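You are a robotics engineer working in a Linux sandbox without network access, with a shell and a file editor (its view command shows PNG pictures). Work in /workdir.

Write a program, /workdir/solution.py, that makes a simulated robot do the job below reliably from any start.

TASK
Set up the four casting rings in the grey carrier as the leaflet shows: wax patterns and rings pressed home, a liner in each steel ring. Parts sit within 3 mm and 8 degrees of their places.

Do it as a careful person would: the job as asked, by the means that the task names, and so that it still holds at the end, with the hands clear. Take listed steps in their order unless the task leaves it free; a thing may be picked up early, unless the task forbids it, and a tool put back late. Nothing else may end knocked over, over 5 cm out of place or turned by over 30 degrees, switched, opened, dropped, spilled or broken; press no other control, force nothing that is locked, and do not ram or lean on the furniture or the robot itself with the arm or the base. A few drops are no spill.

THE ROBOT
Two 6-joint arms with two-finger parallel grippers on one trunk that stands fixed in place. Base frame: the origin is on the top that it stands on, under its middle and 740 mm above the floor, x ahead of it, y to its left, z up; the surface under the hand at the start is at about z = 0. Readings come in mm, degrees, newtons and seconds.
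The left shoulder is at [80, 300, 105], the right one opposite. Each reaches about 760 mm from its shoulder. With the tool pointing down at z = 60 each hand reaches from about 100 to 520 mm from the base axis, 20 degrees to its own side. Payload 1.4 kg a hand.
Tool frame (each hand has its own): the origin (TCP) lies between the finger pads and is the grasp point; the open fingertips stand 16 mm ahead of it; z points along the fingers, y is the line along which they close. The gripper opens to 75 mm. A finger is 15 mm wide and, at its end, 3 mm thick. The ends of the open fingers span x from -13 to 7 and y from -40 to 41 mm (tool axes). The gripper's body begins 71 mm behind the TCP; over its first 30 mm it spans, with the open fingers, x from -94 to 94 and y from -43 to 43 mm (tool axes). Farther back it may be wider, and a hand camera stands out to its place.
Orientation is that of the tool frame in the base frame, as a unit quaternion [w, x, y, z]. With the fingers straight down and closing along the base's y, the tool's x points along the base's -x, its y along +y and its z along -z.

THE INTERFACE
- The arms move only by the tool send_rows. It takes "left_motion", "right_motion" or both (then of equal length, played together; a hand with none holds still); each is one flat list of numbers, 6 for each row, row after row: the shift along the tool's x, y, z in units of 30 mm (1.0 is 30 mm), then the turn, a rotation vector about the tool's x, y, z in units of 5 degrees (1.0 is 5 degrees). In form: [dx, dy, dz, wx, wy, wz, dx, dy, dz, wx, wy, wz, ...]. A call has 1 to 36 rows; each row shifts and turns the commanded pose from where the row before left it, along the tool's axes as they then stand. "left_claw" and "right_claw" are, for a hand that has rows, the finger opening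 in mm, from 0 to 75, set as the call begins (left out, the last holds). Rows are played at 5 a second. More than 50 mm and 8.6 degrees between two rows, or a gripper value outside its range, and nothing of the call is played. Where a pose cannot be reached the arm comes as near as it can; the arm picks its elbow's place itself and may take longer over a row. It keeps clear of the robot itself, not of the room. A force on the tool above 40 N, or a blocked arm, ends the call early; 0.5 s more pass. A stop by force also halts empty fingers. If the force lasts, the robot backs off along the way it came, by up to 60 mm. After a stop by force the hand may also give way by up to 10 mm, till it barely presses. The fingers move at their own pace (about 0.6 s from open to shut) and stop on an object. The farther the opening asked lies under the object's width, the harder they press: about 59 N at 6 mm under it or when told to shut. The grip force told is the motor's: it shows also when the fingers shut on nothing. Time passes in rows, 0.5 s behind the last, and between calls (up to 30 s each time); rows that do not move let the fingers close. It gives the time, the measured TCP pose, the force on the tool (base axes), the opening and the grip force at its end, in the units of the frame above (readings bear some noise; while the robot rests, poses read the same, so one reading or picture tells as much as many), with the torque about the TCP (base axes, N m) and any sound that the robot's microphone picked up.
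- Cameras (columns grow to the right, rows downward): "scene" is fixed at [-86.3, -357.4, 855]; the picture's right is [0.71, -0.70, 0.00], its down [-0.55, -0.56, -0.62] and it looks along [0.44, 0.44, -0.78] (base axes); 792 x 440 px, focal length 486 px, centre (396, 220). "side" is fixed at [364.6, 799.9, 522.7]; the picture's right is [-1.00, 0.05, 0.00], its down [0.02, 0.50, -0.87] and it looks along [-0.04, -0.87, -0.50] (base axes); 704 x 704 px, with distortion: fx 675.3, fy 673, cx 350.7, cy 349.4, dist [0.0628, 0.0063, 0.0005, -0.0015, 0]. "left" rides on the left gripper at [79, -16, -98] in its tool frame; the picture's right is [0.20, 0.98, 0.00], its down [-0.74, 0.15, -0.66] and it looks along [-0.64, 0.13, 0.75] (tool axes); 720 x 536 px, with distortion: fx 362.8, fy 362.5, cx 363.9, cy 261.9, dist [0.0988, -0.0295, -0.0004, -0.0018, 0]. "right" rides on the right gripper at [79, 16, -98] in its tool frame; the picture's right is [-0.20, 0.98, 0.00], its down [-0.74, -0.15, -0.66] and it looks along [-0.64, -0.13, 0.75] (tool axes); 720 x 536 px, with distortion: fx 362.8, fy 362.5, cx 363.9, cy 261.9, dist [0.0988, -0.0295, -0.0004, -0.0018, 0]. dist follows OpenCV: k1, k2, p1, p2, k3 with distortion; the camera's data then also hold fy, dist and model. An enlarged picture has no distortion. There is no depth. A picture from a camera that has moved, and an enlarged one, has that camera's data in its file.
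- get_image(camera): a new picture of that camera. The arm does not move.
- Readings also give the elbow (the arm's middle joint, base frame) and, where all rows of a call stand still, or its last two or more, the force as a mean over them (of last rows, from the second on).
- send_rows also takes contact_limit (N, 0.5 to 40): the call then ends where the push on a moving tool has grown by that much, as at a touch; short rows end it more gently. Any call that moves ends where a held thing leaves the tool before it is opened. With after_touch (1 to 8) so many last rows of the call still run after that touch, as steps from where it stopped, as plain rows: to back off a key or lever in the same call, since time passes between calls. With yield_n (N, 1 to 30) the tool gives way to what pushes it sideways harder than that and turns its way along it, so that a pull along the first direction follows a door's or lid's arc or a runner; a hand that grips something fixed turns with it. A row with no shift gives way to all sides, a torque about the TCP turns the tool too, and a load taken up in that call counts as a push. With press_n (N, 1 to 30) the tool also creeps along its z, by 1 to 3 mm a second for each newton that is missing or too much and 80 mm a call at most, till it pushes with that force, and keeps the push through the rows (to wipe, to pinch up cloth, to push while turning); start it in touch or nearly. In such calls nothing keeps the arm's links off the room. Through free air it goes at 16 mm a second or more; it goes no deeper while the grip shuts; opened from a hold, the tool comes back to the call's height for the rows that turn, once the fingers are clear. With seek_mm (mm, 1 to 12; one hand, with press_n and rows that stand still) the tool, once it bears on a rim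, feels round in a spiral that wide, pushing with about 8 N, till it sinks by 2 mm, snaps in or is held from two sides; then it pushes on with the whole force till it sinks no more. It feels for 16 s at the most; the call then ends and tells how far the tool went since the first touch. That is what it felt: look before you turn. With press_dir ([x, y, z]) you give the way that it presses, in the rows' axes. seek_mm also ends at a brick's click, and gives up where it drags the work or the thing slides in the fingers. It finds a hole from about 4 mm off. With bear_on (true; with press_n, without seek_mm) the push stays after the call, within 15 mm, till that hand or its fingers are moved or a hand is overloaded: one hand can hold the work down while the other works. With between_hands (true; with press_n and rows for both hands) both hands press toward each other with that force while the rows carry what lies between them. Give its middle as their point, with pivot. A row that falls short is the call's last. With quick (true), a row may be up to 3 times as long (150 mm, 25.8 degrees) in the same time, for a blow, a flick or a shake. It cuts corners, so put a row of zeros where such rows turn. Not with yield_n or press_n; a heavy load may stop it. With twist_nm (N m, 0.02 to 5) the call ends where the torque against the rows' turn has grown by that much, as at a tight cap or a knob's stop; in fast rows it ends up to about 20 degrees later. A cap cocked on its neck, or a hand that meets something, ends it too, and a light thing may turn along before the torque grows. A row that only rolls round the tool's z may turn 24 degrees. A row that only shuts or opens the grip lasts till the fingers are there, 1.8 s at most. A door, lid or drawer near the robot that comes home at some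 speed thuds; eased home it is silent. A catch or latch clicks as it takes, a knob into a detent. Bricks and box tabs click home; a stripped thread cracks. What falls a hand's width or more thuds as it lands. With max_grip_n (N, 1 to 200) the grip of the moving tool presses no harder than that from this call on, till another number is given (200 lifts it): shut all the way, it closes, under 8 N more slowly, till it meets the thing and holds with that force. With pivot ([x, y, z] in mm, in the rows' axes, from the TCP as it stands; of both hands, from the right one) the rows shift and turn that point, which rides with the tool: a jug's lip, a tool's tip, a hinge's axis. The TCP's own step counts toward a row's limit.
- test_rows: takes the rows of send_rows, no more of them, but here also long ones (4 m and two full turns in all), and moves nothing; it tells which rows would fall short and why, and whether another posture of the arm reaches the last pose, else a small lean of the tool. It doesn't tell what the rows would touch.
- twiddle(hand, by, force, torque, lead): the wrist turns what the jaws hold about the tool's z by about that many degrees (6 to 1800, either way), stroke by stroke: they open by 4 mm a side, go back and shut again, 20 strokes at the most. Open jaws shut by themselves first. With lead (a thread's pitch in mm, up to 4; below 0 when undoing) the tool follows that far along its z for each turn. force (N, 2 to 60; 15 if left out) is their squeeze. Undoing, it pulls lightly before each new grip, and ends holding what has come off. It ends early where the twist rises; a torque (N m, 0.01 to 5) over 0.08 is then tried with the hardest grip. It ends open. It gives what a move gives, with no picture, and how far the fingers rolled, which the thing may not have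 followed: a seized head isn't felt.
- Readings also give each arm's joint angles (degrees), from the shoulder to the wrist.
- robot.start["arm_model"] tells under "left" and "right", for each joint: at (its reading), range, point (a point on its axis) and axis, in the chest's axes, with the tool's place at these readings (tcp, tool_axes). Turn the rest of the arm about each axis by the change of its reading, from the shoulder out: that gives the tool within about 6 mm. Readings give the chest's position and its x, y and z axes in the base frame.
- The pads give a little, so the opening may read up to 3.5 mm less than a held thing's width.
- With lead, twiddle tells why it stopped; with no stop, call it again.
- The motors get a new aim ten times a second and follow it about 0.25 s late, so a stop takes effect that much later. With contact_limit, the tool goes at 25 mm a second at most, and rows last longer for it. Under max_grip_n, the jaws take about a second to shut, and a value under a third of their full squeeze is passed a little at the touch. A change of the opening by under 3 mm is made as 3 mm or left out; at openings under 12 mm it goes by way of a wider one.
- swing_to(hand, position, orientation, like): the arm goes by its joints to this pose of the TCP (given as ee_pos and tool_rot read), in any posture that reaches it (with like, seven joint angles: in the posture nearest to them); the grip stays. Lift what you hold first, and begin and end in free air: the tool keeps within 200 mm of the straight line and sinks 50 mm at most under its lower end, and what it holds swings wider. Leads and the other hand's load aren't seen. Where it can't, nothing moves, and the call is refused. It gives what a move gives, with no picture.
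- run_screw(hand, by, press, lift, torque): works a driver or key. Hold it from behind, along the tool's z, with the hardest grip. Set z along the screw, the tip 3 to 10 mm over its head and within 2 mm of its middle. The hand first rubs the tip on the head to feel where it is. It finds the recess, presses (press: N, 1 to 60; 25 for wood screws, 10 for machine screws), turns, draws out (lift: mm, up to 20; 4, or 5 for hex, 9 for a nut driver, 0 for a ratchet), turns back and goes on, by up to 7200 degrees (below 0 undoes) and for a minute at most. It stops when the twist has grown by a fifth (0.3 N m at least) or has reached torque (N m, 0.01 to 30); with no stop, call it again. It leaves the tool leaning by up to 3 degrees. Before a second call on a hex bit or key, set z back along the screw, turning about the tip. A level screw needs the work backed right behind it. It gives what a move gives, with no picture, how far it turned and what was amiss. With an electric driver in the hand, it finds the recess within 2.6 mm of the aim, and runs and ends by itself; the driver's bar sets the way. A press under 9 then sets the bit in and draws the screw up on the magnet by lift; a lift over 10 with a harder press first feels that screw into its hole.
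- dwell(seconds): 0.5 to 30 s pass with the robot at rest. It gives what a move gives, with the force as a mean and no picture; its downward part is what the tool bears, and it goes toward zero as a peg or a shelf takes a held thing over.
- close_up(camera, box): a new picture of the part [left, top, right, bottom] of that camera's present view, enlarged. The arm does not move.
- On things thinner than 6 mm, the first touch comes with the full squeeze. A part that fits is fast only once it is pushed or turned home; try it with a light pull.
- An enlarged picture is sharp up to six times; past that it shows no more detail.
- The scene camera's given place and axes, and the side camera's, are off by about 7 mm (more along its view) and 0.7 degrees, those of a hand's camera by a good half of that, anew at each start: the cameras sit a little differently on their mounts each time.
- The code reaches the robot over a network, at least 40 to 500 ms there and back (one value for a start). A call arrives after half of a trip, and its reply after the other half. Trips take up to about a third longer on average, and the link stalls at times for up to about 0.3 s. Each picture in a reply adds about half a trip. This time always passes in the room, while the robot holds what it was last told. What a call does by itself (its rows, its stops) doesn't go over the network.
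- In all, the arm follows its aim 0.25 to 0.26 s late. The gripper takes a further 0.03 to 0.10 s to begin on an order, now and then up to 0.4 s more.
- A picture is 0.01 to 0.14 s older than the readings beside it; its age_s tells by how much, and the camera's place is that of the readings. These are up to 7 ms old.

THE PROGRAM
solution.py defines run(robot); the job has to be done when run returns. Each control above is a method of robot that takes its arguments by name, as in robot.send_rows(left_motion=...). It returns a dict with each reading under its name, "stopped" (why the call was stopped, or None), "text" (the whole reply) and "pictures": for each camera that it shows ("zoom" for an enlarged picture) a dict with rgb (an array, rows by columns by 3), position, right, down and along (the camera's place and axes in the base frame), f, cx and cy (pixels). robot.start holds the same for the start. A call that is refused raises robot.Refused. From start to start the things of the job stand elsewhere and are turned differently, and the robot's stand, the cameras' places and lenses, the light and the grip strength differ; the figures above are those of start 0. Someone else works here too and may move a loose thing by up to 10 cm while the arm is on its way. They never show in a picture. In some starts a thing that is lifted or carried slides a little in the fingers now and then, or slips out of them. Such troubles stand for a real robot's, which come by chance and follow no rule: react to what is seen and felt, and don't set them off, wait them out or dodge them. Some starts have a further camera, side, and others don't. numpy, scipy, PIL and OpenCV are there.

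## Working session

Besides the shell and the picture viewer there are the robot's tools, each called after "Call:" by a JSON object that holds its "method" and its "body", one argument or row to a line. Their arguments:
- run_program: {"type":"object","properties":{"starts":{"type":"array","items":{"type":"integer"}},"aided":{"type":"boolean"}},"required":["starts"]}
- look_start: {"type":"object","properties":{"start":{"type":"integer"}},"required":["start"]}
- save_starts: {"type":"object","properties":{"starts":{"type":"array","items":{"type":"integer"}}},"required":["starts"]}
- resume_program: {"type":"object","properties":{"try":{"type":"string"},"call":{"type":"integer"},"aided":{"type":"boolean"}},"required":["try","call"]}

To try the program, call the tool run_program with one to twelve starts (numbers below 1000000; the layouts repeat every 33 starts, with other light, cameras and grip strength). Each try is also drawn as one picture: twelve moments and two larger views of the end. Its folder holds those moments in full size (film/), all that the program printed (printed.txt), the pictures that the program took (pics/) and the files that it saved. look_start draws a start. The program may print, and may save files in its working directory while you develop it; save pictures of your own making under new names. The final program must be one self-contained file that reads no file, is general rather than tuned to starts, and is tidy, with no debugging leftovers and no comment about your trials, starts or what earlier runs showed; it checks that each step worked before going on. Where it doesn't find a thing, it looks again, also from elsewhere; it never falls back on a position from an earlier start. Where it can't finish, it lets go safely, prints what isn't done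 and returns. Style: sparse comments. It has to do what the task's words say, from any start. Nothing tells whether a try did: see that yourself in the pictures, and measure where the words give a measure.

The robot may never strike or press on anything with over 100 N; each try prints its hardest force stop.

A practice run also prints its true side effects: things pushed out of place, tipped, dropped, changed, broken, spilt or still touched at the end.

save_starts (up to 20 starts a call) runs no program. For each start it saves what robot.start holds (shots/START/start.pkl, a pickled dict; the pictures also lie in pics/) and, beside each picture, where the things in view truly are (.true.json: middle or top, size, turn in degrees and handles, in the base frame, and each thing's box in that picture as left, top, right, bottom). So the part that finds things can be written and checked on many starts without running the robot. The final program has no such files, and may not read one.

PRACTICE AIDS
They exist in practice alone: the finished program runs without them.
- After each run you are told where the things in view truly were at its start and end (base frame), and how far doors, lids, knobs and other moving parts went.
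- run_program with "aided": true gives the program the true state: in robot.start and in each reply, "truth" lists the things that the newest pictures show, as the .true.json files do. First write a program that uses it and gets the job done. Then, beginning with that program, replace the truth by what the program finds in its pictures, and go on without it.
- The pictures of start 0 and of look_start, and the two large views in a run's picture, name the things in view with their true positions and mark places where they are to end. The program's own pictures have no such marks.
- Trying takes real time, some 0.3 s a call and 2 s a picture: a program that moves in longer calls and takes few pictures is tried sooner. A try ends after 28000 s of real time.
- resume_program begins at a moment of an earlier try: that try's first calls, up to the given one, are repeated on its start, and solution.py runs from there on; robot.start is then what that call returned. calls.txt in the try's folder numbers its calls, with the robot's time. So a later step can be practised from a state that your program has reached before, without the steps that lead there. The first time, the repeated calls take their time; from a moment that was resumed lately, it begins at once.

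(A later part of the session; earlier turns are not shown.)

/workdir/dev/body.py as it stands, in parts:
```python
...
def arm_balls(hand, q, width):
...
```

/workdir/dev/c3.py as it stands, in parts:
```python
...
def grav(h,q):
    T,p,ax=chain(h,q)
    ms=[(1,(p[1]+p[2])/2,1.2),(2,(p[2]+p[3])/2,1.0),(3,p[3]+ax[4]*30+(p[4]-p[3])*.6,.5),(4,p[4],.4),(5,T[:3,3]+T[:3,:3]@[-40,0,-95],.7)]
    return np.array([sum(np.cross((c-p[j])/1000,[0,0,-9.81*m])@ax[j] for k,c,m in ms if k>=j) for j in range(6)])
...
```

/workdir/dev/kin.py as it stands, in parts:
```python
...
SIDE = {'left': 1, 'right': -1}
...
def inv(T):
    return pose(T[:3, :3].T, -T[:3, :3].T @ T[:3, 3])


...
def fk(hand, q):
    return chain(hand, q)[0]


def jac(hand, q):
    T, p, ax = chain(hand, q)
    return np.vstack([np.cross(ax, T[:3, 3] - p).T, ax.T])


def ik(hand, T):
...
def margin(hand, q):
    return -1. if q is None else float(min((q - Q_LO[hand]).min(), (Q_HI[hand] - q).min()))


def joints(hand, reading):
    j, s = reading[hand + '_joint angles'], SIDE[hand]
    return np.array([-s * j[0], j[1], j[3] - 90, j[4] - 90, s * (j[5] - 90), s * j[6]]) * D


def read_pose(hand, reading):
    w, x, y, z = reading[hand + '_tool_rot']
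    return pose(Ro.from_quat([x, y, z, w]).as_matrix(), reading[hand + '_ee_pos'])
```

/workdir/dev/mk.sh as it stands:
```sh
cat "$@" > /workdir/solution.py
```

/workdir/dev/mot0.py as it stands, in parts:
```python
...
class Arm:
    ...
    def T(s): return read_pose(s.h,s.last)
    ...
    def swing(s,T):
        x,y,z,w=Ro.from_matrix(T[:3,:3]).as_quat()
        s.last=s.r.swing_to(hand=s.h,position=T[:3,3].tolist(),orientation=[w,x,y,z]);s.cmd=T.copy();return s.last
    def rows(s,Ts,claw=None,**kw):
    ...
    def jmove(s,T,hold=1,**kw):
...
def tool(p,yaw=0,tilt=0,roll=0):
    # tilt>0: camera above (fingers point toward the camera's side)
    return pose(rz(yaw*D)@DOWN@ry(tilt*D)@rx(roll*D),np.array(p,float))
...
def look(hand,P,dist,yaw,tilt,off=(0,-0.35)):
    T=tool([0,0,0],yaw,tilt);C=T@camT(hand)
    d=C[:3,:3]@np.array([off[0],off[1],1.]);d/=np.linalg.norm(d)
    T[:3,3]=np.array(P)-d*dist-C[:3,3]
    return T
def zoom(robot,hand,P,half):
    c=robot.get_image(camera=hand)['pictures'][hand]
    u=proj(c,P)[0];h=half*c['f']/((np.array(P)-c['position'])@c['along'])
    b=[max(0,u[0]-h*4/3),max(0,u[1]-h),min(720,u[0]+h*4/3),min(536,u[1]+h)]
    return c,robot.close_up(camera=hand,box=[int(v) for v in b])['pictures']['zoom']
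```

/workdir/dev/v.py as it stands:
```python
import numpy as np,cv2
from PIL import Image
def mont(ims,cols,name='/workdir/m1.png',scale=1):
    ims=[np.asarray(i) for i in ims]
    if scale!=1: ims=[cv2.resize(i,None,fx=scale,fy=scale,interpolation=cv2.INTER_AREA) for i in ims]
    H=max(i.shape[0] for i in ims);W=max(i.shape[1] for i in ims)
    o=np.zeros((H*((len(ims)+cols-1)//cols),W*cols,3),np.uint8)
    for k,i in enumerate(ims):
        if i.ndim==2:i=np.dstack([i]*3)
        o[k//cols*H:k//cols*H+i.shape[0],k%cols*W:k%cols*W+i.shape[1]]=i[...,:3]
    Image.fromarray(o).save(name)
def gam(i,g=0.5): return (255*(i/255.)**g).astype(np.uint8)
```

```bash
cd /workdir/dev; sed -i '1s/.*/exec(open("c3.py").read().rsplit("if __name__",1)[0])/' c4.py; python3 c4.py
```

```text
0 left 30
   none         loo 0.75 0.73
   base         loo 0.43 0.61
   basexyz      loo 0.72 0.73
   gain         loo 0.66 0.57
   sin          loo 0.66 0.56
   geo          loo 0.42 0.58
   len          loo 0.54 0.69
   grav         loo 0.58 0.62
   back         loo 0.59 0.40
   basegrav     loo 0.41 0.56
   basegravback loo 0.23 0.28 X [ 1.89 -4.1  -6.41  0.19  0.1   0.17] base [-3.9   2.92  0.81  0.22 -0.62 -0.01] k [-0.    0.03  0.03  0.44  0.61 -0.05] b [-0.19 -0.06 -0.03 -0.08 -0.13 -0.07]
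   basegain     loo 0.41 0.49 gain [-0.51 -0.02  0.29 -0.51 -0.24 -0.03]
   geograv      loo 0.43 0.52
   all          loo 0.25 0.30
0 right 14
   none         loo 1.60 0.79
   base         loo 0.65 0.53
   basexyz      loo 1.26 0.63
   gain         loo 1.19 0.88
   sin          loo 1.30 0.89
   geo          loo 0.72 0.57
   len          loo 0.74 0.62
   grav         loo 1.58 0.93
   back         loo 1.58 0.91
   basegrav     loo 0.67 0.57
   basegravback loo 0.39 0.35 X [0.25 0.65 0.46 0.24 0.44 0.38] base [-11.29   0.37  -0.28  -0.07  -1.16   0.02] k [-0.    0.04  0.01  0.38  0.8  -0.01] b [-0.19 -0.07 -0.05 -0.07 -0.12 -0.07]
   basegain     loo 0.61 0.49 gain [-0.3   0.19  0.12 -0.33 -0.67 -0.08]
   geograv      loo 0.72 0.60
   all          loo 0.57 0.42
2 left 28
   none         loo 1.36 0.77
   base         loo 0.48 0.63
   basexyz      loo 0.49 0.75
   gain         loo 1.00 0.97
   sin          loo 1.00 0.99
   geo          loo 0.47 0.65
   len          loo 0.49 0.76
   grav         loo 1.28 0.76
   back         loo 1.36 0.81
   basegrav     loo 0.43 0.62
   basegravback loo 0.37 0.52 X [-0.78  0.5   2.33 -0.02 -0.1  -0.1 ] base [-11.04   0.18   3.84   0.26  -0.73   0.09] k [-0.    0.03 -0.01  0.52  0.29  0.12] b [-0.14 -0.01 -0.03 -0.03 -0.09 -0.08]
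   basegain     loo 0.42 0.58 gain [-0.23  0.13 -0.23 -1.16 -0.46 -0.03]
   geograv      loo 0.48 0.63
   all          loo 0.43 0.55
4 left 30
   none         loo 1.62 1.01
   base         loo 0.51 0.64
   basexyz      loo 1.01 0.98
   gain         loo 1.18 0.99
   sin          loo 1.27 0.99
   geo          loo 0.56 0.62
   len          loo 0.79 0.94
   grav         loo 1.64 1.05
   back         loo 1.53 1.00
   basegrav     loo 0.48 0.57
   basegravback loo 0.37 0.35 X [ 5.53 -4.52 -1.91  0.11  0.11  0.23] base [18.02  1.34 -4.14  0.4  -1.21  0.07] k [-0.    0.01 -0.1   0.53 -0.2   0.02] b [-0.17 -0.08 -0.01 -0.06 -0.15 -0.09]
   basegain     loo 0.50 0.55 gain [-0.32 -0.21  0.11 -0.49  0.06 -0.01]
   geograv      loo 0.55 0.56
   all          loo 0.43 0.39
4 right 14
   none         loo 1.07 0.67
   base         loo 0.67 0.48
   basexyz      loo 1.02 0.63
   gain         loo 0.80 0.58
   sin          loo 0.82 0.57
   geo          loo 0.67 0.50
   len          loo 0.84 0.60
   grav         loo 0.83 0.62
   back         loo 0.67 0.47
   basegrav     loo 0.68 0.50
   basegravback loo 0.44 0.34 X [ 6.12  3.51 -2.68  0.05  0.24  0.1 ] base [-5.29  0.64 -0.44 -0.29 -0.68 -0.01] k [-0.    0.04 -0.01  0.21  0.8   0.02] b [-0.15 -0.07 -0.03 -0.06 -0.06 -0.04]
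   basegain     loo 0.67 0.44 gain [-0.33  0.31  0.15 -0.07 -0.76 -0.07]
   geograv      loo 0.65 0.49
   all          loo 0.54 0.42
```

```bash
cd /workdir/dev; cat > c5.py <<'E'
exec(open("c3.py").read().rsplit("if __name__",1)[0])
for s in (0,2,4):
  t,o=pickle.load(open(f'../runs/008_start{s}/out.pkl','rb'))
  for h in SIDE:
    S=[x for x in o if x[0]==h]
    if not S:continue
    if s==2:S=S[:11]
    q=np.array([ik(h,read_pose(h,x[2])) for x in S]);qc=np.array([ik(h,x[1]) for x in S]);tau=np.array([grav(h,a) for a in q])
    dq=np.diff(qc,axis=0)/D;e=((q-qc)/D)[1:];tau=tau[1:]
    print(s,h)
    for j in range(6):
        m=abs(dq[:,j])>3;sg=np.sign(dq[m,j]);A=np.c_[sg,sg*0+1,tau[m,j]-tau[m,j].mean()]
        x=np.linalg.lstsq(A,e[m,j],rcond=1e-3)[0];print('   J',j+1,x,'res %.2f'%(e[m,j]-A@x).std(),'tau %.1f'%tau[m,j].mean(),end=' |')
        if j%3==2:print()
E
python3 c5.py
cat > e.py <<'E'
def run(robot):
    h='left';L=Arm(robot,h);G=tool([280,250,110],-20,-15);q0=ik(h,G);L.swing(G)
    out=[]
    def go(path,tag):
        t=L.last['clock'];r=L.rows([fk(h,q0+np.array(a)*D*np.ones(6)) for a in path]);out.append((tag,path[-1],(L.q-q0)/D,r['clock']-t))
    go([-2,-4,-4],'i')
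    for a in np.arange(-3,0,.2):go([a,a],'ramp')
    for a in np.arange(0,-4,-.2):go([a,a],'ramp')
    for k in range(5):
        go([-2,-3,-3,-3,-2,-1,0,0,0],'fast+')
    go([0]*10,'wait');go([0]*10,'wait')
    for k in range(5):
        go([-2,-3,-3,-3,*np.linspace(-2,0,8),0,0],'slow+')
    for k in range(5):
        go([2,3,3,3,*np.linspace(2,0,8),0,0],'slow-')
    d=np.array([.45,1.2,1,1,.8,.4])
    for k in range(6):
        go([(-1)**(i//2+k)*d*(2.2-1.4*(i//2)/8) for i in range(18)]+[0*d]*2,'degauss')
    for k in range(6):
        go([(-1)**(i+k)*d*(2.6-1.8*i/20) for i in range(21)]+[0*d]*2,'degauss1')
    for t,a,b,c in out:print(t,np.round(np.mean(a),1),b,round(c,1))
E
sh mk.sh kin.py body.py mot0.py e.py
```

```text
0 left
   J 1 [-0.44  0.02  0.  ] res 0.13 tau 0.0 |   J 2 [-1.28  0.1   0.09] res 0.18 tau 6.1 |   J 3 [-0.99  0.25 -0.02] res 0.25 tau 5.5 |
   J 4 [-1.33 -0.04  0.21] res 0.21 tau 0.4 |   J 5 [-1.15 -0.01  0.17] res 0.15 tau -0.0 |   J 6 [-0.75  0.09 -3.59] res 0.14 tau -0.0 |
0 right
   J 1 [-0.33  0.09  0.  ] res 0.14 tau 0.0 |   J 2 [-1.39  0.22  0.07] res 0.23 tau 7.2 |   J 3 [-1.18  0.04 -0.6 ] res 0.18 tau 5.5 |
   J 4 [-1.27  0.16  0.62] res 0.16 tau 0.3 |   J 5 [-1.21 -0.01 -0.15] res 0.12 tau -0.1 |   J 6 [-0.95 -0.06 -3.8 ] res 0.09 tau 0.0 |
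2 left
   J 1 [-0.48 -0.08  0.  ] res 0.17 tau 0.0 |   J 2 [-0.87 -0.07  0.18] res 0.20 tau 4.1 |   J 3 [-1.04  0.06 -0.41] res 0.17 tau 5.4 |
   J 4 [-1.03  0.16  0.76] res 0.17 tau 0.2 |   J 5 [-1.06 -0.07 -0.56] res 0.08 tau 0.1 |   J 6 [ -0.85   0.11 -28.65] res 0.29 tau 0.0 |
4 left
   J 1 [-0.36 -0.09  0.  ] res 0.18 tau 0.0 |   J 2 [-1.   -0.09  0.03] res 0.26 tau 4.7 |   J 3 [-1.1   0.33  0.05] res 0.16 tau 5.5 |
   J 4 [-1.13 -0.08  0.35] res 0.16 tau 0.3 |   J 5 [-1.04  0.05  0.63] res 0.13 tau -0.0 |   J 6 [-1.04  0.2  -9.85] res 0.36 tau 0.0 |
4 right
   J 1 [-0.44  0.12  0.  ] res 0.14 tau 0.0 |   J 2 [-1.63  0.19 -0.09] res 0.32 tau 9.9 |   J 3 [-0.97  0.34  0.43] res 0.46 tau 5.6 |
   J 4 [-1.25 -0.07 -2.05] res 0.28 tau 0.4 |   J 5 [-0.99 -0.16  0.25] res 0.11 tau 0.0 |   J 6 [-0.72 -0.17  3.44] res 0.19 tau -0.0 |
```

Call:
{"method": "run_program", "body": {
  "starts": [3]
}}

```text
start 3: the program crashed; ended at 88 s after 55 calls; force stops 0; side effects: none; picture: runs/009_start3/film.png
truly, at the start (base frame, mm): ring carrier middle [299.0, 110.0, 7.0], turned -90.0 degrees; red sprue base middle [342.0, 422.0, 11.0], turned -75.0 degrees; small ring liner middle [193.0, -115.0, 25.0], turned -145.0 degrees; green sprue base middle [359.0, 228.0, 11.0], turned 0.0 degrees; yellow sprue base middle [178.0, 274.0, 11.0], turned -32.0 degrees; blue sprue base middle [434.0, 128.0, 11.0], turned 58.0 degrees; large ring liner middle [205.0, -51.0, 25.0], turned -101.0 degrees; red wax pattern middle [168.0, 131.0, 4.0], turned 168.0 degrees; small steel ring middle [428.0, 32.0, 17.0], turned 100.0 degrees; green wax pattern middle [301.0, 262.0, 4.0], turned -135.0 degrees; green silicone ring middle [125.0, -99.0, 20.0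], turned 111.0 degrees; yellow wax pattern middle [260.0, -78.0, 6.0], turned -130.0 degrees; yellow silicone ring middle [409.0, -151.0, 27.0], turned 60.0 degrees; blue wax pattern middle [230.0, 366.0, 7.0], turned 73.0 degrees; large steel ring middle [104.0, 74.0, 27.0], turned 12.0 degrees; red post middle [442.0, -290.0, 53.0], turned -90.0 degrees
truly, at the end (base frame, mm): ring carrier middle [299.0, 110.0, 7.0], turned -90.0 degrees; red sprue base middle [342.0, 422.0, 11.0], turned -75.0 degrees; small ring liner middle [193.0, -115.0, 25.0], turned -145.0 degrees; green sprue base middle [359.0, 228.0, 11.0], turned 0.0 degrees; yellow sprue base middle [178.0, 274.0, 11.0], turned -32.0 degrees; blue sprue base middle [434.0, 128.0, 11.0], turned 58.0 degrees; large ring liner middle [205.0, -51.0, 25.0], turned -101.0 degrees; red wax pattern middle [168.0, 131.0, 4.0], turned 168.0 degrees; small steel ring middle [428.0, 32.0, 17.0], turned 100.0 degrees; green wax pattern middle [301.0, 262.0, 4.0], turned -135.0 degrees; green silicone ring middle [125.0, -99.0, 20.0], turned 111.0 degrees; yellow wax pattern middle [260.0, -78.0, 6.0], turned -130.0 degrees; yellow silicone ring middle [409.0, -151.0, 27.0], turned 60.0 degrees; blue wax pattern middle [230.0, 366.0, 7.0], turned 73.0 degrees; large steel ring middle [104.0, 74.0, 27.0], turned 12.0 degrees; red post middle [442.0, -290.0, 53.0], turned -90.0 degrees
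Traceback (most recent call last):
  File "solution.py", line 204, in run
    go([(-1)**(i//2+k)*d*(2.2-1.4*(i//2)/8) for i in range(18)]+[0*d]*2,'degauss')
    ~~^^^^^^^^^^^^^^^^^^^^^^^^^^^^^^^^^^^^^^^^^^^^^^^^^^^^^^^^^^^^^^^^^^^^^^^^^^^^
  File "solution.py", line 191, in go
    t=L.last['clock'];r=L.rows([fk(h,q0+np.array(a)*D*np.ones(6)) for a in path]);out.append((tag,path[-1],(L.q-q0)/D,r['clock']-t))
                        ~~~~~~^^^^^^^^^^^^^^^^^^^^^^^^^^^^^^^^^^^^^^^^^^^^^^^^^^^
  File "solution.py", line 149, in rows
    s.last=s.r.send_rows(**k,**kw)
           ~~~~~~~~~~~~~^^^^^^^^^^
Refused: row 3 steps farther than a row can; nothing moved
```

```bash
cd /workdir; head -37 runs/009*/printed.txt | tr -s ' ' | paste - -
```

```text
Traceback (most recent call last):	 File "<frozen runpy>", line 203, in _run_module_as_main
 File "solution.py", line 191, in go	 t=L.last['clock'];r=L.rows([fk(h,q0+np.array(a)*D*np.ones(6)) for a in path]);out.append((tag,path[-1],(L.q-q0)/D,r['clock']-t))
 ~~~~~~^^^^^^^^^^^^^^^^^^^^^^^^^^^^^^^^^^^^^^^^^^^^^^^^^^^	 File "solution.py", line 149, in rows
```

```bash
cd /workdir/dev; cat > e.py <<'E'
def run(robot):
    h='left';L=Arm(robot,h);G=tool([280,250,110],-20,-15);q0=ik(h,G);L.swing(G)
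    out=[];sg=np.array([1,1,-1,1,1,1])
    def go(path,tag):
        t=L.last['clock'];r=L.rows([fk(h,q0+np.array(a)*D*sg) for a in path]);out.append((tag,path[-1],(L.q-q0)/D*sg,r['clock']-t))
    go([-2,-4,-4],'i')
    for a in np.arange(-3,0,.2):go([a,a],'ramp')
    for a in np.arange(0,-4,-.2):go([a,a],'ramp')
    for k in range(5):
        go([-2,-3,-3,-3,-2,-1,0,0,0],'fast+')
    go([0]*10,'wait');go([0]*10,'wait')
    for k in range(5):
        go([-2,-3,-3,-3,*np.linspace(-2,0,8),0,0],'slow+')
    for k in range(5):
        go([2,3,3,3,*np.linspace(2,0,8),0,0],'slow-')
    d=np.array([.45,1.2,1,1.2,1.1,.8])
    for k in range(6):
        go([(-1)**(i//2+k)*d*(1.8-1.0*(i//2)/8) for i in range(18)]+[0*d]*2,'degauss')
    for k in range(6):
        go([(-1)**(i+k)*d*(1.9-1.1*i/20) for i in range(21)]+[0*d]*2,'degauss1')
    with open('o.txt','w') as f:
        for t,a,b,c in out:print(t,np.round(np.mean(a),1),b,round(c,1),file=f)
E
sh mk.sh kin.py body.py mot0.py e.py
```

```text
(no output)
```

Call:
{"method": "run_program", "body": {
  "starts": [3]
}}

```text
start 3: the program ran to its end; ended at 146 s after 66 calls; force stops 0; side effects: none; picture: runs/010_start3/film.png
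truly, at the start (base frame, mm): ring carrier middle [299.0, 110.0, 7.0], turned -90.0 degrees; red sprue base middle [342.0, 422.0, 11.0], turned -75.0 degrees; small ring liner middle [193.0, -115.0, 25.0], turned -145.0 degrees; green sprue base middle [359.0, 228.0, 11.0], turned 0.0 degrees; yellow sprue base middle [178.0, 274.0, 11.0], turned -32.0 degrees; blue sprue base middle [434.0, 128.0, 11.0], turned 58.0 degrees; large ring liner middle [205.0, -51.0, 25.0], turned -101.0 degrees; red wax pattern middle [168.0, 131.0, 4.0], turned 168.0 degrees; small steel ring middle [428.0, 32.0, 17.0], turned 100.0 degrees; green wax pattern middle [301.0, 262.0, 4.0], turned -135.0 degrees; green silicone ring middle [125.0, -99.0, 20.0], turned 111.0 degrees; yellow wax pattern middle [260.0, -78.0, 6.0], turned -130.0 degrees; yellow silicone ring middle [409.0, -151.0, 27.0], turned 60.0 degrees; blue wax pattern middle [230.0, 366.0, 7.0], turned 73.0 degrees; large steel ring middle [104.0, 74.0, 27.0], turned 12.0 degrees; red post middle [442.0, -290.0, 53.0], turned -90.0 degrees
truly, at the end (base frame, mm): ring carrier middle [299.0, 110.0, 7.0], turned -90.0 degrees; red sprue base middle [342.0, 422.0, 11.0], turned -75.0 degrees; small ring liner middle [193.0, -115.0, 25.0], turned -145.0 degrees; green sprue base middle [359.0, 228.0, 11.0], turned 0.0 degrees; yellow sprue base middle [178.0, 274.0, 11.0], turned -32.0 degrees; blue sprue base middle [434.0, 128.0, 11.0], turned 58.0 degrees; large ring liner middle [205.0, -51.0, 25.0], turned -101.0 degrees; red wax pattern middle [168.0, 131.0, 4.0], turned 168.0 degrees; small steel ring middle [428.0, 32.0, 17.0], turned 100.0 degrees; green wax pattern middle [301.0, 262.0, 4.0], turned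 -135.0 degrees; green silicone ring middle [125.0, -99.0, 20.0], turned 111.0 degrees; yellow wax pattern middle [260.0, -78.0, 6.0], turned -130.0 degrees; yellow silicone ring middle [409.0, -151.0, 27.0], turned 60.0 degrees; blue wax pattern middle [230.0, 366.0, 7.0], turned 73.0 degrees; large steel ring middle [104.0, 74.0, 27.0], turned 12.0 degrees; red post middle [442.0, -290.0, 53.0], turned -90.0 degrees
```

```bash
cd /workdir; cat runs/010*/o.txt | tr -s ' ' 
```

```text
i -4.0 [-3.51 -3.11 -2.9 -2.57 -2.87 -3.17] 1.2
ramp -3.0 [-3.13 -3. -2.88 -2.52 -2.85 -3.33] 0.9
ramp -2.8 [-3. -3.02 -2.91 -2.52 -2.86 -3.32] 1.0
ramp -2.6 [-2.87 -3. -2.88 -2.5 -2.89 -3.33] 1.0
ramp -2.4 [-2.91 -2.88 -2.89 -2.53 -2.75 -3.2 ] 0.9
ramp -2.2 [-2.7 -2.66 -2.85 -2.46 -2.66 -3.08] 1.0
ramp -2.0 [-2.27 -2.49 -2.92 -2.57 -2.68 -2.78] 1.0
ramp -1.8 [-2.26 -2.5 -2.93 -2.58 -2.67 -2.68] 1.0
ramp -1.6 [-1.84 -2.48 -2.9 -2.55 -2.72 -2.62] 0.9
ramp -1.4 [-1.73 -1.99 -2.91 -2.58 -2.58 -2.26] 1.0
ramp -1.2 [-1.69 -1.62 -2.44 -2.37 -2.07 -1.79] 1.0
ramp -1.0 [-1.46 -1.44 -2.17 -2.15 -1.99 -1.8 ] 1.0
ramp -0.8 [-1.08 -0.98 -1.75 -1.84 -2.04 -1.69] 1.0
ramp -0.6 [-1.02 -0.98 -1.77 -1.84 -1.65 -1.33] 0.9
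ramp -0.4 [-0.7 -1.09 -1.89 -1.84 -1.56 -1.19] 1.0
ramp -0.2 [-0.72 -0.85 -1.61 -1.46 -1.04 -0.66] 1.0
ramp 0.0 [-0.59 -0.73 -1.39 -1.13 -1.07 -0.67] 1.0
ramp -0.2 [-0.62 -0.81 -1.42 -1.18 -1.06 -0.65] 0.9
ramp -0.4 [-0.64 -0.81 -1.39 -1.16 -1.05 -0.62] 1.0
ramp -0.6 [-0.72 -0.77 -1.32 -1.13 -1.05 -0.66] 1.0
ramp -0.8 [-0.91 -0.89 -1.39 -1.19 -1.02 -0.7 ] 0.9
ramp -1.0 [-1.01 -0.9 -1.31 -1.11 -1.1 -0.58] 1.0
ramp -1.2 [-1.07 -0.92 -1.32 -1.11 -1.09 -0.53] 1.0
ramp -1.4 [-1.13 -0.82 -1.27 -1.05 -1.23 -0.7 ] 1.0
ramp -1.6 [-1.19 -0.91 -1.32 -1.11 -1.25 -0.98] 1.0
ramp -1.8 [-1.19 -0.93 -1.34 -1.12 -1.38 -1.09] 1.0
ramp -2.0 [-1.59 -0.84 -1.27 -1.13 -1.22 -1.16] 1.0
ramp -2.2 [-1.71 -0.86 -1.26 -1.11 -1.37 -1.5 ] 1.0
ramp -2.4 [-2.18 -1.5 -1.67 -1.59 -1.28 -1.64] 1.0
ramp -2.6 [-2.3 -1.49 -1.69 -1.61 -1.27 -1.64] 1.0
ramp -2.8 [-2.39 -1.55 -1.71 -1.58 -1.53 -1.98] 0.9
ramp -3.0 [-2.59 -1.92 -1.98 -1.96 -1.75 -2.24] 1.0
ramp -3.2 [-2.76 -2.18 -2.3 -2.15 -1.98 -2.4 ] 1.0
ramp -3.4 [-2.98 -2.58 -2.45 -2.37 -2.18 -2.61] 0.9
ramp -3.6 [-3.23 -2.8 -2.69 -2.41 -2.28 -2.71] 1.0
ramp -3.8 [-3.53 -2.67 -2.66 -2.43 -2.48 -2.75] 1.0
fast+ 0.0 [-0.36 -0.59 -1.13 -1. -1.37 -0.98] 2.4
fast+ 0.0 [-0.53 -0.44 -1.11 -0.99 -0.97 -0.73] 2.3
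fast+ 0.0 [-0.08 -0.52 -1. -0.8 -1.19 -1.04] 2.4
fast+ 0.0 [-0.47 -0.54 -1.17 -0.84 -1.11 -0.78] 2.4
fast+ 0.0 [-0.26 -0.64 -1.42 -1.22 -1.25 -0.84] 2.4
wait 0.0 [-0.3 -0.69 -1.4 -1.27 -1.11 -0.71] 2.5
wait 0.0 [-0.32 -0.64 -1.3 -1.21 -1.1 -0.69] 2.6
slow+ 0.0 [-0.51 -0.6 -1.24 -0.97 -1.09 -0.74] 3.4
slow+ 0.0 [-0.52 -0.64 -1.28 -0.98 -1.22 -0.84] 3.4
slow+ 0.0 [-0.11 -0.9 -1.43 -0.98 -1.54 -1.1 ] 3.4
slow+ 0.0 [-0.42 -0.64 -1.27 -0.87 -1.48 -0.91] 3.3
slow+ 0.0 [-0.32 -0.78 -1.63 -1.18 -1.53 -1.22] 3.4
slow- 0.0 [0.59 1.07 1.06 1.26 0.96 0.73] 3.4
slow- 0.0 [0.75 1.05 1.11 1.33 0.8 0.58] 3.3
slow- 0.0 [0.71 1.06 1.17 1.38 0.91 0.5 ] 3.4
slow- 0.0 [0.65 0.93 0.77 1. 1.19 0.75] 3.4
slow- 0.0 [0.83 1.03 0.98 1.11 0.89 0.39] 3.4
degauss 0.0 [ 0.26 0.21 -0.24 -0.03 -0.02 -0.35] 4.5
degauss 0.0 [ 0.45 -0.08 -0.32 -0.17 -0.06 -0.54] 4.6
degauss 0.0 [ 0.45 0.07 -0.22 -0.2 -0.15 -0.4 ] 4.6
degauss 0.0 [ 0.26 -0.04 -0.04 -0.03 -0.02 -0.47] 4.6
degauss 0.0 [ 0.37 -0.06 -0.23 0.02 -0.01 -0.23] 4.5
degauss 0.0 [ 0.43 -0.25 -0.29 0.03 -0.15 -0.4 ] 4.6
degauss1 0.0 [ 0.28 0.06 -0.21 0.04 -0.13 -0.35] 5.2
degauss1 0.0 [ 0.29 -0.22 -0.13 0.15 -0.26 -0.48] 5.2
degauss1 0.0 [ 0.17 -0.02 0.18 0.39 -0.09 -0.13] 5.1
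degauss1 0.0 [ 0.08 -0.28 -0.1 0.14 -0.08 -0.29] 5.2
degauss1 0.0 [ 0.24 -0.36 -0.1 0.34 0.03 -0.1 ] 5.2
degauss1 0.0 [ 0.11 -0.43 -0.22 0.27 -0.08 -0.2 ] 5.2
```

```bash
cd /workdir/dev; cat > c6.py <<'E'
exec(open("c3.py").read().rsplit("if __name__",1)[0])
for s in (0,2,4):
  t,o=pickle.load(open(f'../runs/008_start{s}/out.pkl','rb'))
  for h in SIDE:
    S=[x for x in o if x[0]==h]
    if not S:continue
    if s==2:S=S[:11]
    q=np.array([ik(h,read_pose(h,x[2])) for x in S]);qc=np.array([ik(h,x[1]) for x in S])
    w=np.array([np.r_[x[2].get(h+'_mean force',x[2][h+'_ft_force']),np.array(x[2][h+'_torque'])*1000] for x in S])
    tau=np.array([jac(h,a).T@b/1000 for a,b in zip(q,w)]);e=qc-q
    print(s,h,h+'_mean force' in S[0][2])
    for j in range(6):
        A=np.c_[e[:,j],np.ones(len(e))];x=np.linalg.lstsq(A,-tau[:,j],rcond=None)[0];print('   J',j+1,x,'res %.2f'%(-tau[:,j]-A@x).std(),end=' |')
    print()
    print('   jointread-ik',np.std([joints(h,x[2])-a for x,a in zip(S,q)],0)/D)
E
python3 c6.py
```

```text
0 left True
   J 1 [36.55  0.01] res 0.37 |   J 2 [-25.78  -0.23] res 0.15 |   J 3 [109.08   0.24] res 0.52 |   J 4 [-44.62  -0.04] res 0.72 |   J 5 [-2.65 -0.01] res 0.13 |   J 6 [8.82 0.03] res 0.19 |
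   jointread-ik [0.04 0.06 0.09 0.08 0.05 0.06]
0 right True
   J 1 [-5.7   0.04] res 0.56 |   J 2 [-26.    -0.56] res 0.51 |   J 3 [101.38  -0.05] res 0.45 |   J 4 [-57.52   0.07] res 0.82 |   J 5 [0.37 0.02] res 0.07 |   J 6 [ 5.88 -0.01] res 0.26 |
   jointread-ik [0.04 0.04 0.06 0.06 0.05 0.06]
2 left True
   J 1 [30.45 -0.17] res 0.36 |   J 2 [-26.64  -0.02] res 0.22 |   J 3 [75.1  -0.19] res 0.54 |   J 4 [-16.08  -0.19] res 0.75 |   J 5 [1.03 0.03] res 0.17 |   J 6 [ 0.74 -0.02] res 0.15 |
   jointread-ik [0.05 0.06 0.05 0.05 0.03 0.07]
4 left True
   J 1 [25.91 -0.03] res 0.33 |   J 2 [-19.52   0.01] res 0.37 |   J 3 [83.99  0.21] res 0.50 |   J 4 [-24.55  -0.06] res 0.90 |   J 5 [-2.8   0.01] res 0.16 |   J 6 [3.84 0.04] res 0.14 |
   jointread-ik [0.04 0.05 0.05 0.06 0.05 0.06]
4 right True
   J 1 [30.08  0.62] res 0.54 |   J 2 [-21.53  -0.71] res 0.62 |   J 3 [104.87   0.41] res 1.39 |   J 4 [-47.65   0.07] res 1.58 |   J 5 [ 4.56 -0.02] res 0.11 |   J 6 [0.09 0.04] res 0.31 |
   jointread-ik [0.03 0.07 0.11 0.11 0.03 0.08]
```

```bash
cd /workdir/dev; cat > c6.py <<'E'
exec(open("c3.py").read().rsplit("if __name__",1)[0])
for s in (0,2,4):
  t,o=pickle.load(open(f'../runs/008_start{s}/out.pkl','rb'))
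  for h in SIDE:
    S=[x for x in o if x[0]==h]
    if not S:continue
    if s==2:S=S[:11]
    q=np.array([ik(h,read_pose(h,x[2])) for x in S]);qc=np.array([ik(h,x[1]) for x in S])
    F=np.array([x[2][h+'_mean force'] for x in S]);M=np.array([x[2][h+'_torque'] for x in S]);e=q-qc
    for lam in (0,.1,.3,1):
        A=[]
        for a,b in zip(q,e):
            J=jac(h,a);J[:3]/=1000
            if lam==0: P=np.linalg.pinv(J[:3].T)
            else: P=np.linalg.inv(J.T)[:3] if lam==1 else (np.linalg.solve(J@J.T+np.diag([1e-6]*3+[lam]*3),J))[:3]
            A.append(np.c_[P*b,np.eye(3)])
        A=np.vstack(A);x=np.linalg.lstsq(A,F.ravel(),rcond=None)[0];print(s,h,lam,x,'res %.2f of %.2f'%((F.ravel()-A@x).std(),F.std()))
    A=np.vstack([np.c_[np.linalg.inv((jac(h,a)*np.array([.001]*3+[1]*3)[:,None]).T)[3:]*b,np.eye(3)] for a,b in zip(q,e)]);x=np.linalg.lstsq(A,M.ravel(),rcond=None)[0];print('   M',x,'res %.3f of %.3f'%((M.ravel()-A@x).std(),M.std()))
E
python3 c6.py
```

```text
0 left 0 [ 34.52  11.31 178.44  -7.89  -6.82  10.95   0.45  -0.6    0.22] res 1.14 of 3.71
0 left 0.1 [35.32 46.15 41.14 12.95  6.65  3.16  0.08  0.06  0.15] res 0.82 of 3.71
0 left 0.3 [38.74 41.95 70.46 12.26  8.41  6.36  0.2  -0.16  0.29] res 0.94 of 3.71
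0 left 1 [34.16 45.54 24.34 10.27  4.52  1.48  0.02  0.19  0.03] res 0.74 of 3.71
   M [-6.66  1.05 -1.47  4.11  5.37  2.82  0.   -0.   -0.01] res 0.035 of 0.094
0 right 0 [  1.79  14.8  186.67  10.66  39.68 272.24   1.1    0.95  -0.66] res 1.09 of 4.28
0 right 0.1 [35.66 40.64 44.34 12.97 20.67  5.53 -0.28 -0.64 -0.23] res 0.53 of 4.28
0 right 0.3 [32.54 44.05 70.45 22.33 41.8  10.94 -0.19 -0.62  0.01] res 0.68 of 4.28
0 right 1 [44.09 33.73 31.33  5.12  4.17  4.7  -0.22 -0.61 -0.47] res 0.57 of 4.28
   M [ 2.6  -1.35  1.24  2.75  3.64  3.8  -0.01  0.01  0.  ] res 0.036 of 0.097
2 left 0 [  7.61  26.34 113.67  -3.76 -24.48  31.56  -0.2    0.5   -0.6 ] res 1.15 of 2.90
2 left 0.1 [28.33 48.75 37.43  8.27 29.34 -2.53 -0.29  0.43 -0.55] res 0.78 of 2.90
2 left 0.3 [ 19.68  47.75  50.27   8.32 -14.09   1.05  -0.29   0.36  -0.61] res 0.88 of 2.90
2 left 1 [19.   47.31 30.27  7.94 18.78 -3.49 -0.29  0.31 -0.54] res 0.72 of 2.90
   M [-3.99  0.48 -0.39  4.59  5.45  2.12  0.02  0.   -0.02] res 0.044 of 0.081
4 left 0 [ 31.74  24.33 135.03   4.93   0.49  -6.9    0.38  -0.25   0.38] res 1.16 of 3.19
4 left 0.1 [27.22 39.51 40.08  7.75 18.6   4.51  0.61 -0.25  0.39] res 0.66 of 3.19
4 left 0.3 [31.83 40.63 55.09  9.7   5.77  5.43  0.57 -0.27  0.36] res 0.76 of 3.19
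4 left 1 [20.83 36.47 31.56  5.57 18.58  4.13  0.63 -0.23  0.42] res 0.64 of 3.19
   M [-1.41  0.3  -1.11  5.55  5.41  2.94 -0.01  0.02 -0.01] res 0.042 of 0.093
4 right 0 [  33.98   23.56  203.17   27.02  -21.62 -203.02    1.56   -0.54    0.27] res 2.90 of 4.85
4 right 0.1 [21.75 58.77 35.64 20.4  38.52 -4.37  0.18 -0.51  0.13] res 1.80 of 4.85
4 right 0.3 [ 25.1   58.85  71.67  37.8  271.16  -1.52   0.69  -0.4    0.78] res 2.29 of 4.85
4 right 1 [25.81 41.83 18.74  3.27  3.27  2.62  0.05 -0.08 -0.27] res 1.43 of 4.85
   M [-1.07  0.48 -0.35  2.04  3.9   2.06  0.01  0.02  0.01] res 0.034 of 0.070
```

```bash
cd /workdir/dev; python3 - <<'E'
s=open('e.py').read()
open('e.py','w').write('''
def safe(h,q):
    B=arm_balls(h,q,75)
    return min(((495+.5*B[:,2]-B[:,0])*.89-B[:,3]).min()-15,(B[:,2]-B[:,3]).min()-62,(np.hypot(B[:,0]+.28*B[:,2],B[:,1])-B[:,3]).min()-70)>0
def run(robot):
    A={h:Arm(robot,h) for h in SIDE}
    T={t['name']:np.array(t['centre']) for t in robot.start['truth']}
    rng=np.random.default_rng(1)
    out=[]
    park={h:tool([180,SIDE[h]*560,170],SIDE[h]*65,-25) for h in SIDE}
    for h in SIDE:
        A[h].swing(tool([350,SIDE[h]*300,170],0,-25));A[h].jmove(park[h])
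    for h in SIDE:
        G=tool([200,SIDE[h]*200,90],-SIDE[h]*50,0)
        for w in (75,30,0):
            A[h].jmove(G,hold=6,claw=w)
            for b in ([230,150,530,300],[330-w*1.35,170,450-w*1.35,260],[310+w*1.35,170,430+w*1.35,260]):
                out.append((h,'finger',A[h].last,robot.close_up(camera=h,box=[int(v) for v in b])['pictures']['zoom']))
        A[h].rows([G]*3,claw=75)
        qp=ik(h,G)
        names=[n for n in T if ('base' in n or 'wax' in n if h=='left' else ('steel' in n or 'silic' in n or 'liner' in n))]
        for n in names:
            if T['ring carrier'][1]>100:break
            for lo,hi in ((15,40),(-10,15),(-35,-15)):
                for k in range(500):
                    G=look(h,T[n],rng.uniform(190,240),rng.uniform(-180,180),rng.uniform(lo,hi),off=(0,-.35));q=ik(h,G)
                    if margin(h,q)>3*D and all(safe(h,qp+(q-qp)*t) for t in np.linspace(1,0.1,10)):break
                else:continue
                A[h].jmove(G,hold=4);qp=q
                out.append((h,n,A[h].last,zoom(robot,h,T[n],28 if 'wax' in n else 45)[1],G))
        A[h].jmove(park[h])
    pickle.dump((robot.start['truth'],out),open('out.pkl','wb'))
''')
E
sh mk.sh kin.py body.py mot0.py e.py
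```

```text
(no output)
```

Call:
{"method": "run_program", "body": {
  "starts": [0,4],
  "aided": true
}}

```text
start 0: the program crashed; ended at 39 s after 56 calls; force stops 0; side effects: none; picture: runs/011_start0/film.png
truly, at the start (base frame, mm): ring carrier middle [255.0, 19.0, 7.0], turned -95.0 degrees; red sprue base middle [139.0, 183.0, 11.0], turned 15.0 degrees; small ring liner middle [411.0, -13.0, 25.0], turned -34.0 degrees; green sprue base middle [348.0, 161.0, 11.0], turned -32.0 degrees; yellow sprue base middle [270.0, 302.0, 11.0], turned 79.0 degrees; blue sprue base middle [249.0, 145.0, 11.0], turned -90.0 degrees; large ring liner middle [410.0, -181.0, 25.0], turned -113.0 degrees; red wax pattern middle [361.0, 310.0, 4.0], turned -158.0 degrees; small steel ring middle [183.0, -115.0, 17.0], turned -75.0 degrees; green wax pattern middle [554.0, 286.0, 4.0], turned 41.0 degrees; green silicone ring middle [385.0, -84.0, 20.0], turned 52.0 degrees; yellow wax pattern middle [409.0, 51.0, 6.0], turned -55.0 degrees; yellow silicone ring middle [207.0, -226.0, 27.0], turned -127.0 degrees; blue wax pattern middle [440.0, 285.0, 7.0], turned 82.0 degrees; large steel ring middle [403.0, -268.0, 27.0], turned -160.0 degrees; green post middle [442.0, -338.0, 53.0], turned -90.0 degrees
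truly, at the end (base frame, mm): ring carrier middle [255.0, 19.0, 7.0], turned -95.0 degrees; red sprue base middle [114.0, 126.0, 11.0], turned 13.0 degrees; small ring liner middle [411.0, -13.0, 25.0], turned -34.0 degrees; green sprue base middle [348.0, 161.0, 11.0], turned -32.0 degrees; yellow sprue base middle [270.0, 302.0, 11.0], turned 79.0 degrees; blue sprue base middle [249.0, 145.0, 11.0], turned -90.0 degrees; large ring liner middle [410.0, -181.0, 25.0], turned -113.0 degrees; red wax pattern middle [361.0, 310.0, 4.0], turned -158.0 degrees; small steel ring middle [183.0, -115.0, 17.0], turned -75.0 degrees; green wax pattern middle [554.0, 286.0, 4.0], turned 41.0 degrees; green silicone ring middle [385.0, -84.0, 20.0], turned 52.0 degrees; yellow wax pattern middle [409.0, 51.0, 6.0], turned -55.0 degrees; yellow silicone ring middle [207.0, -226.0, 27.0], turned -127.0 degrees; blue wax pattern middle [440.0, 285.0, 7.0], turned 82.0 degrees; large steel ring middle [403.0, -268.0, 27.0], turned -160.0 degrees; black mounting plate middle [249.0, -450.0, 6.0], turned -90.0 degrees
STOP None ["left hand out of reach, approached as far as the arm can: row 1 (row 1: the arm would meet the robot's body; short by 10.0 mm and 8.0 degrees)"]
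STOP None ["left hand out of reach, approached as far as the arm can: row 1 (row 1: the arm would meet the robot's body; short by 7.0 mm and 3.0 degrees)"]
STOP None ["left hand out of reach, approached as far as the arm can: row 1 (row 1: the arm would meet the robot's body; short by 15.0 mm and 7.0 degrees)"]
STOP None ["left hand out of reach, approached as far as the arm can: row 1 (row 1: the arm would meet the robot's body; short by 10.0 mm and 6.0 degrees)"]
STOP None ["left hand out of reach, approached as far as the arm can: row 1 (row 1: the arm would meet the robot's body; short by 23.0 mm and 7.0 degrees)"]
STOP None ["left hand out of reach, approached as far as the arm can: row 1 (row 1: the arm would meet the robot's body; short by 5.0 mm and 5.0 degrees)"]
STOP None ["left hand out of reach, approached as far as the arm can: row 1 (row 1: the arm would meet the robot's body; short by 6.0 mm and 7.0 degrees)"]
STOP None ["left hand out of reach, approached as far as the arm can: row 1 (row 1: the arm would meet the robot's body; short by 6.0 mm and 7.0 degrees)"]
STOP None ["left hand out of reach, approached as far as the arm can: row 1 (row 1: the arm would meet the robot's body; short by 7.0 mm and 7.0 degrees)"]
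STOP None ["left hand out of reach, approached as far as the arm can: row 1 (row 1: the arm would meet the robot's body; short by 7.0 mm and 6.0 degrees)"]
Traceback (most recent call last):
  File "solution.py", line 216, in run
    out.append((h,n,A[h].last,zoom(robot,h,T[n],28 if 'wax' in n else 45)[1],G))
                              ~~~~^^^^^^^^^^^^^^^^^^^^^^^^^^^^^^^^^^^^^^^
  File "solution.py", line 186, in zoom
    return c,robot.close_up(camera=hand,box=[int(v) for v in b])['pictures']['zoom']
             ~~~~~~~~~~~~~~^^^^^^^^^^^^^^^^^^^^^^^^^^^^^^^^^^^^^
Refused: 964 is not a number from 0 to 720

start 4: the program ran to its end; ended at 45 s after 32 calls; force stops 0; side effects: none; picture: runs/011_start4/film.png
truly, at the start (base frame, mm): ring carrier middle [289.0, 123.0, 7.0], turned 14.0 degrees; red sprue base middle [499.0, 412.0, 11.0], turned -146.0 degrees; small ring liner middle [148.0, 1.0, 25.0], turned 90.0 degrees; green sprue base middle [355.0, 366.0, 11.0], turned -59.0 degrees; yellow sprue base middle [138.0, 202.0, 11.0], turned -110.0 degrees; blue sprue base middle [258.0, 319.0, 11.0], turned 85.0 degrees; large ring liner middle [327.0, -59.0, 25.0], turned -101.0 degrees; red wax pattern middle [174.0, 372.0, 4.0], turned 163.0 degrees; small steel ring middle [254.0, -87.0, 17.0], turned -166.0 degrees; green wax pattern middle [416.0, 399.0, 4.0], turned 98.0 degrees; green silicone ring middle [117.0, -117.0, 20.0], turned -106.0 degrees; yellow wax pattern middle [189.0, 271.0, 6.0], turned -4.0 degrees; yellow silicone ring middle [250.0, -169.0, 27.0], turned -15.0 degrees; blue wax pattern middle [344.0, 255.0, 7.0], turned 152.0 degrees; large steel ring middle [332.0, -162.0, 27.0], turned 134.0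 degrees; incisal pin middle [439.0, -337.0, 49.0], turned -90.0 degrees
truly, at the end (base frame, mm): ring carrier middle [289.0, 123.0, 7.0], turned 14.0 degrees; red sprue base middle [499.0, 412.0, 11.0], turned -146.0 degrees; small ring liner middle [148.0, 1.0, 25.0], turned 90.0 degrees; green sprue base middle [355.0, 366.0, 11.0], turned -59.0 degrees; yellow sprue base middle [138.0, 202.0, 11.0], turned -110.0 degrees; blue sprue base middle [258.0, 319.0, 11.0], turned 85.0 degrees; large ring liner middle [327.0, -59.0, 25.0], turned -101.0 degrees; red wax pattern middle [174.0, 372.0, 4.0], turned 163.0 degrees; small steel ring middle [254.0, -87.0, 17.0], turned -166.0 degrees; green wax pattern middle [416.0, 399.0, 4.0], turned 98.0 degrees; green silicone ring middle [117.0, -117.0, 20.0], turned -106.0 degrees; yellow wax pattern middle [189.0, 271.0, 6.0], turned -4.0 degrees; yellow silicone ring middle [250.0, -169.0, 27.0], turned -15.0 degrees; blue wax pattern middle [344.0, 255.0, 7.0], turned 152.0 degrees; large steel ring middle [332.0, -162.0, 27.0], turned 134.0 degrees; articulator frame middle [307.0, -475.0, 11.0], turned -90.0 degrees
```

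```bash
cd /workdir/dev; python3 -c "
from v import *
import pickle,glob
t,o=pickle.load(open(sorted(glob.glob('../runs/*start0/out.pkl'))[-1],'rb'))
print([(i,x[1]) for i,x in enumerate(o) if x[1]!='finger'])
f=[x for x in o if x[1]=='finger']
g=[x for x in o if x[1]!='finger']
mont([gam(x[3]['rgb'],.7) for x in [f[0],f[1],f[2],f[7]]+[x for x in g if 'yellow sprue' in x[1] or 'red sprue' in x[1]][:5]+[x for x in g if 'yellow wax' in x[1]]],4,scale=.66)
"
```

```text
Traceback (most recent call last):
  File "<string>", line 5, in <module>
    print([(i,x[1]) for i,x in enumerate(o) if x[1]!='finger'])
                                               ^^^^^^^^^^^^^^
ValueError: The truth value of an array with more than one element is ambiguous. Use a.any() or a.all()
```

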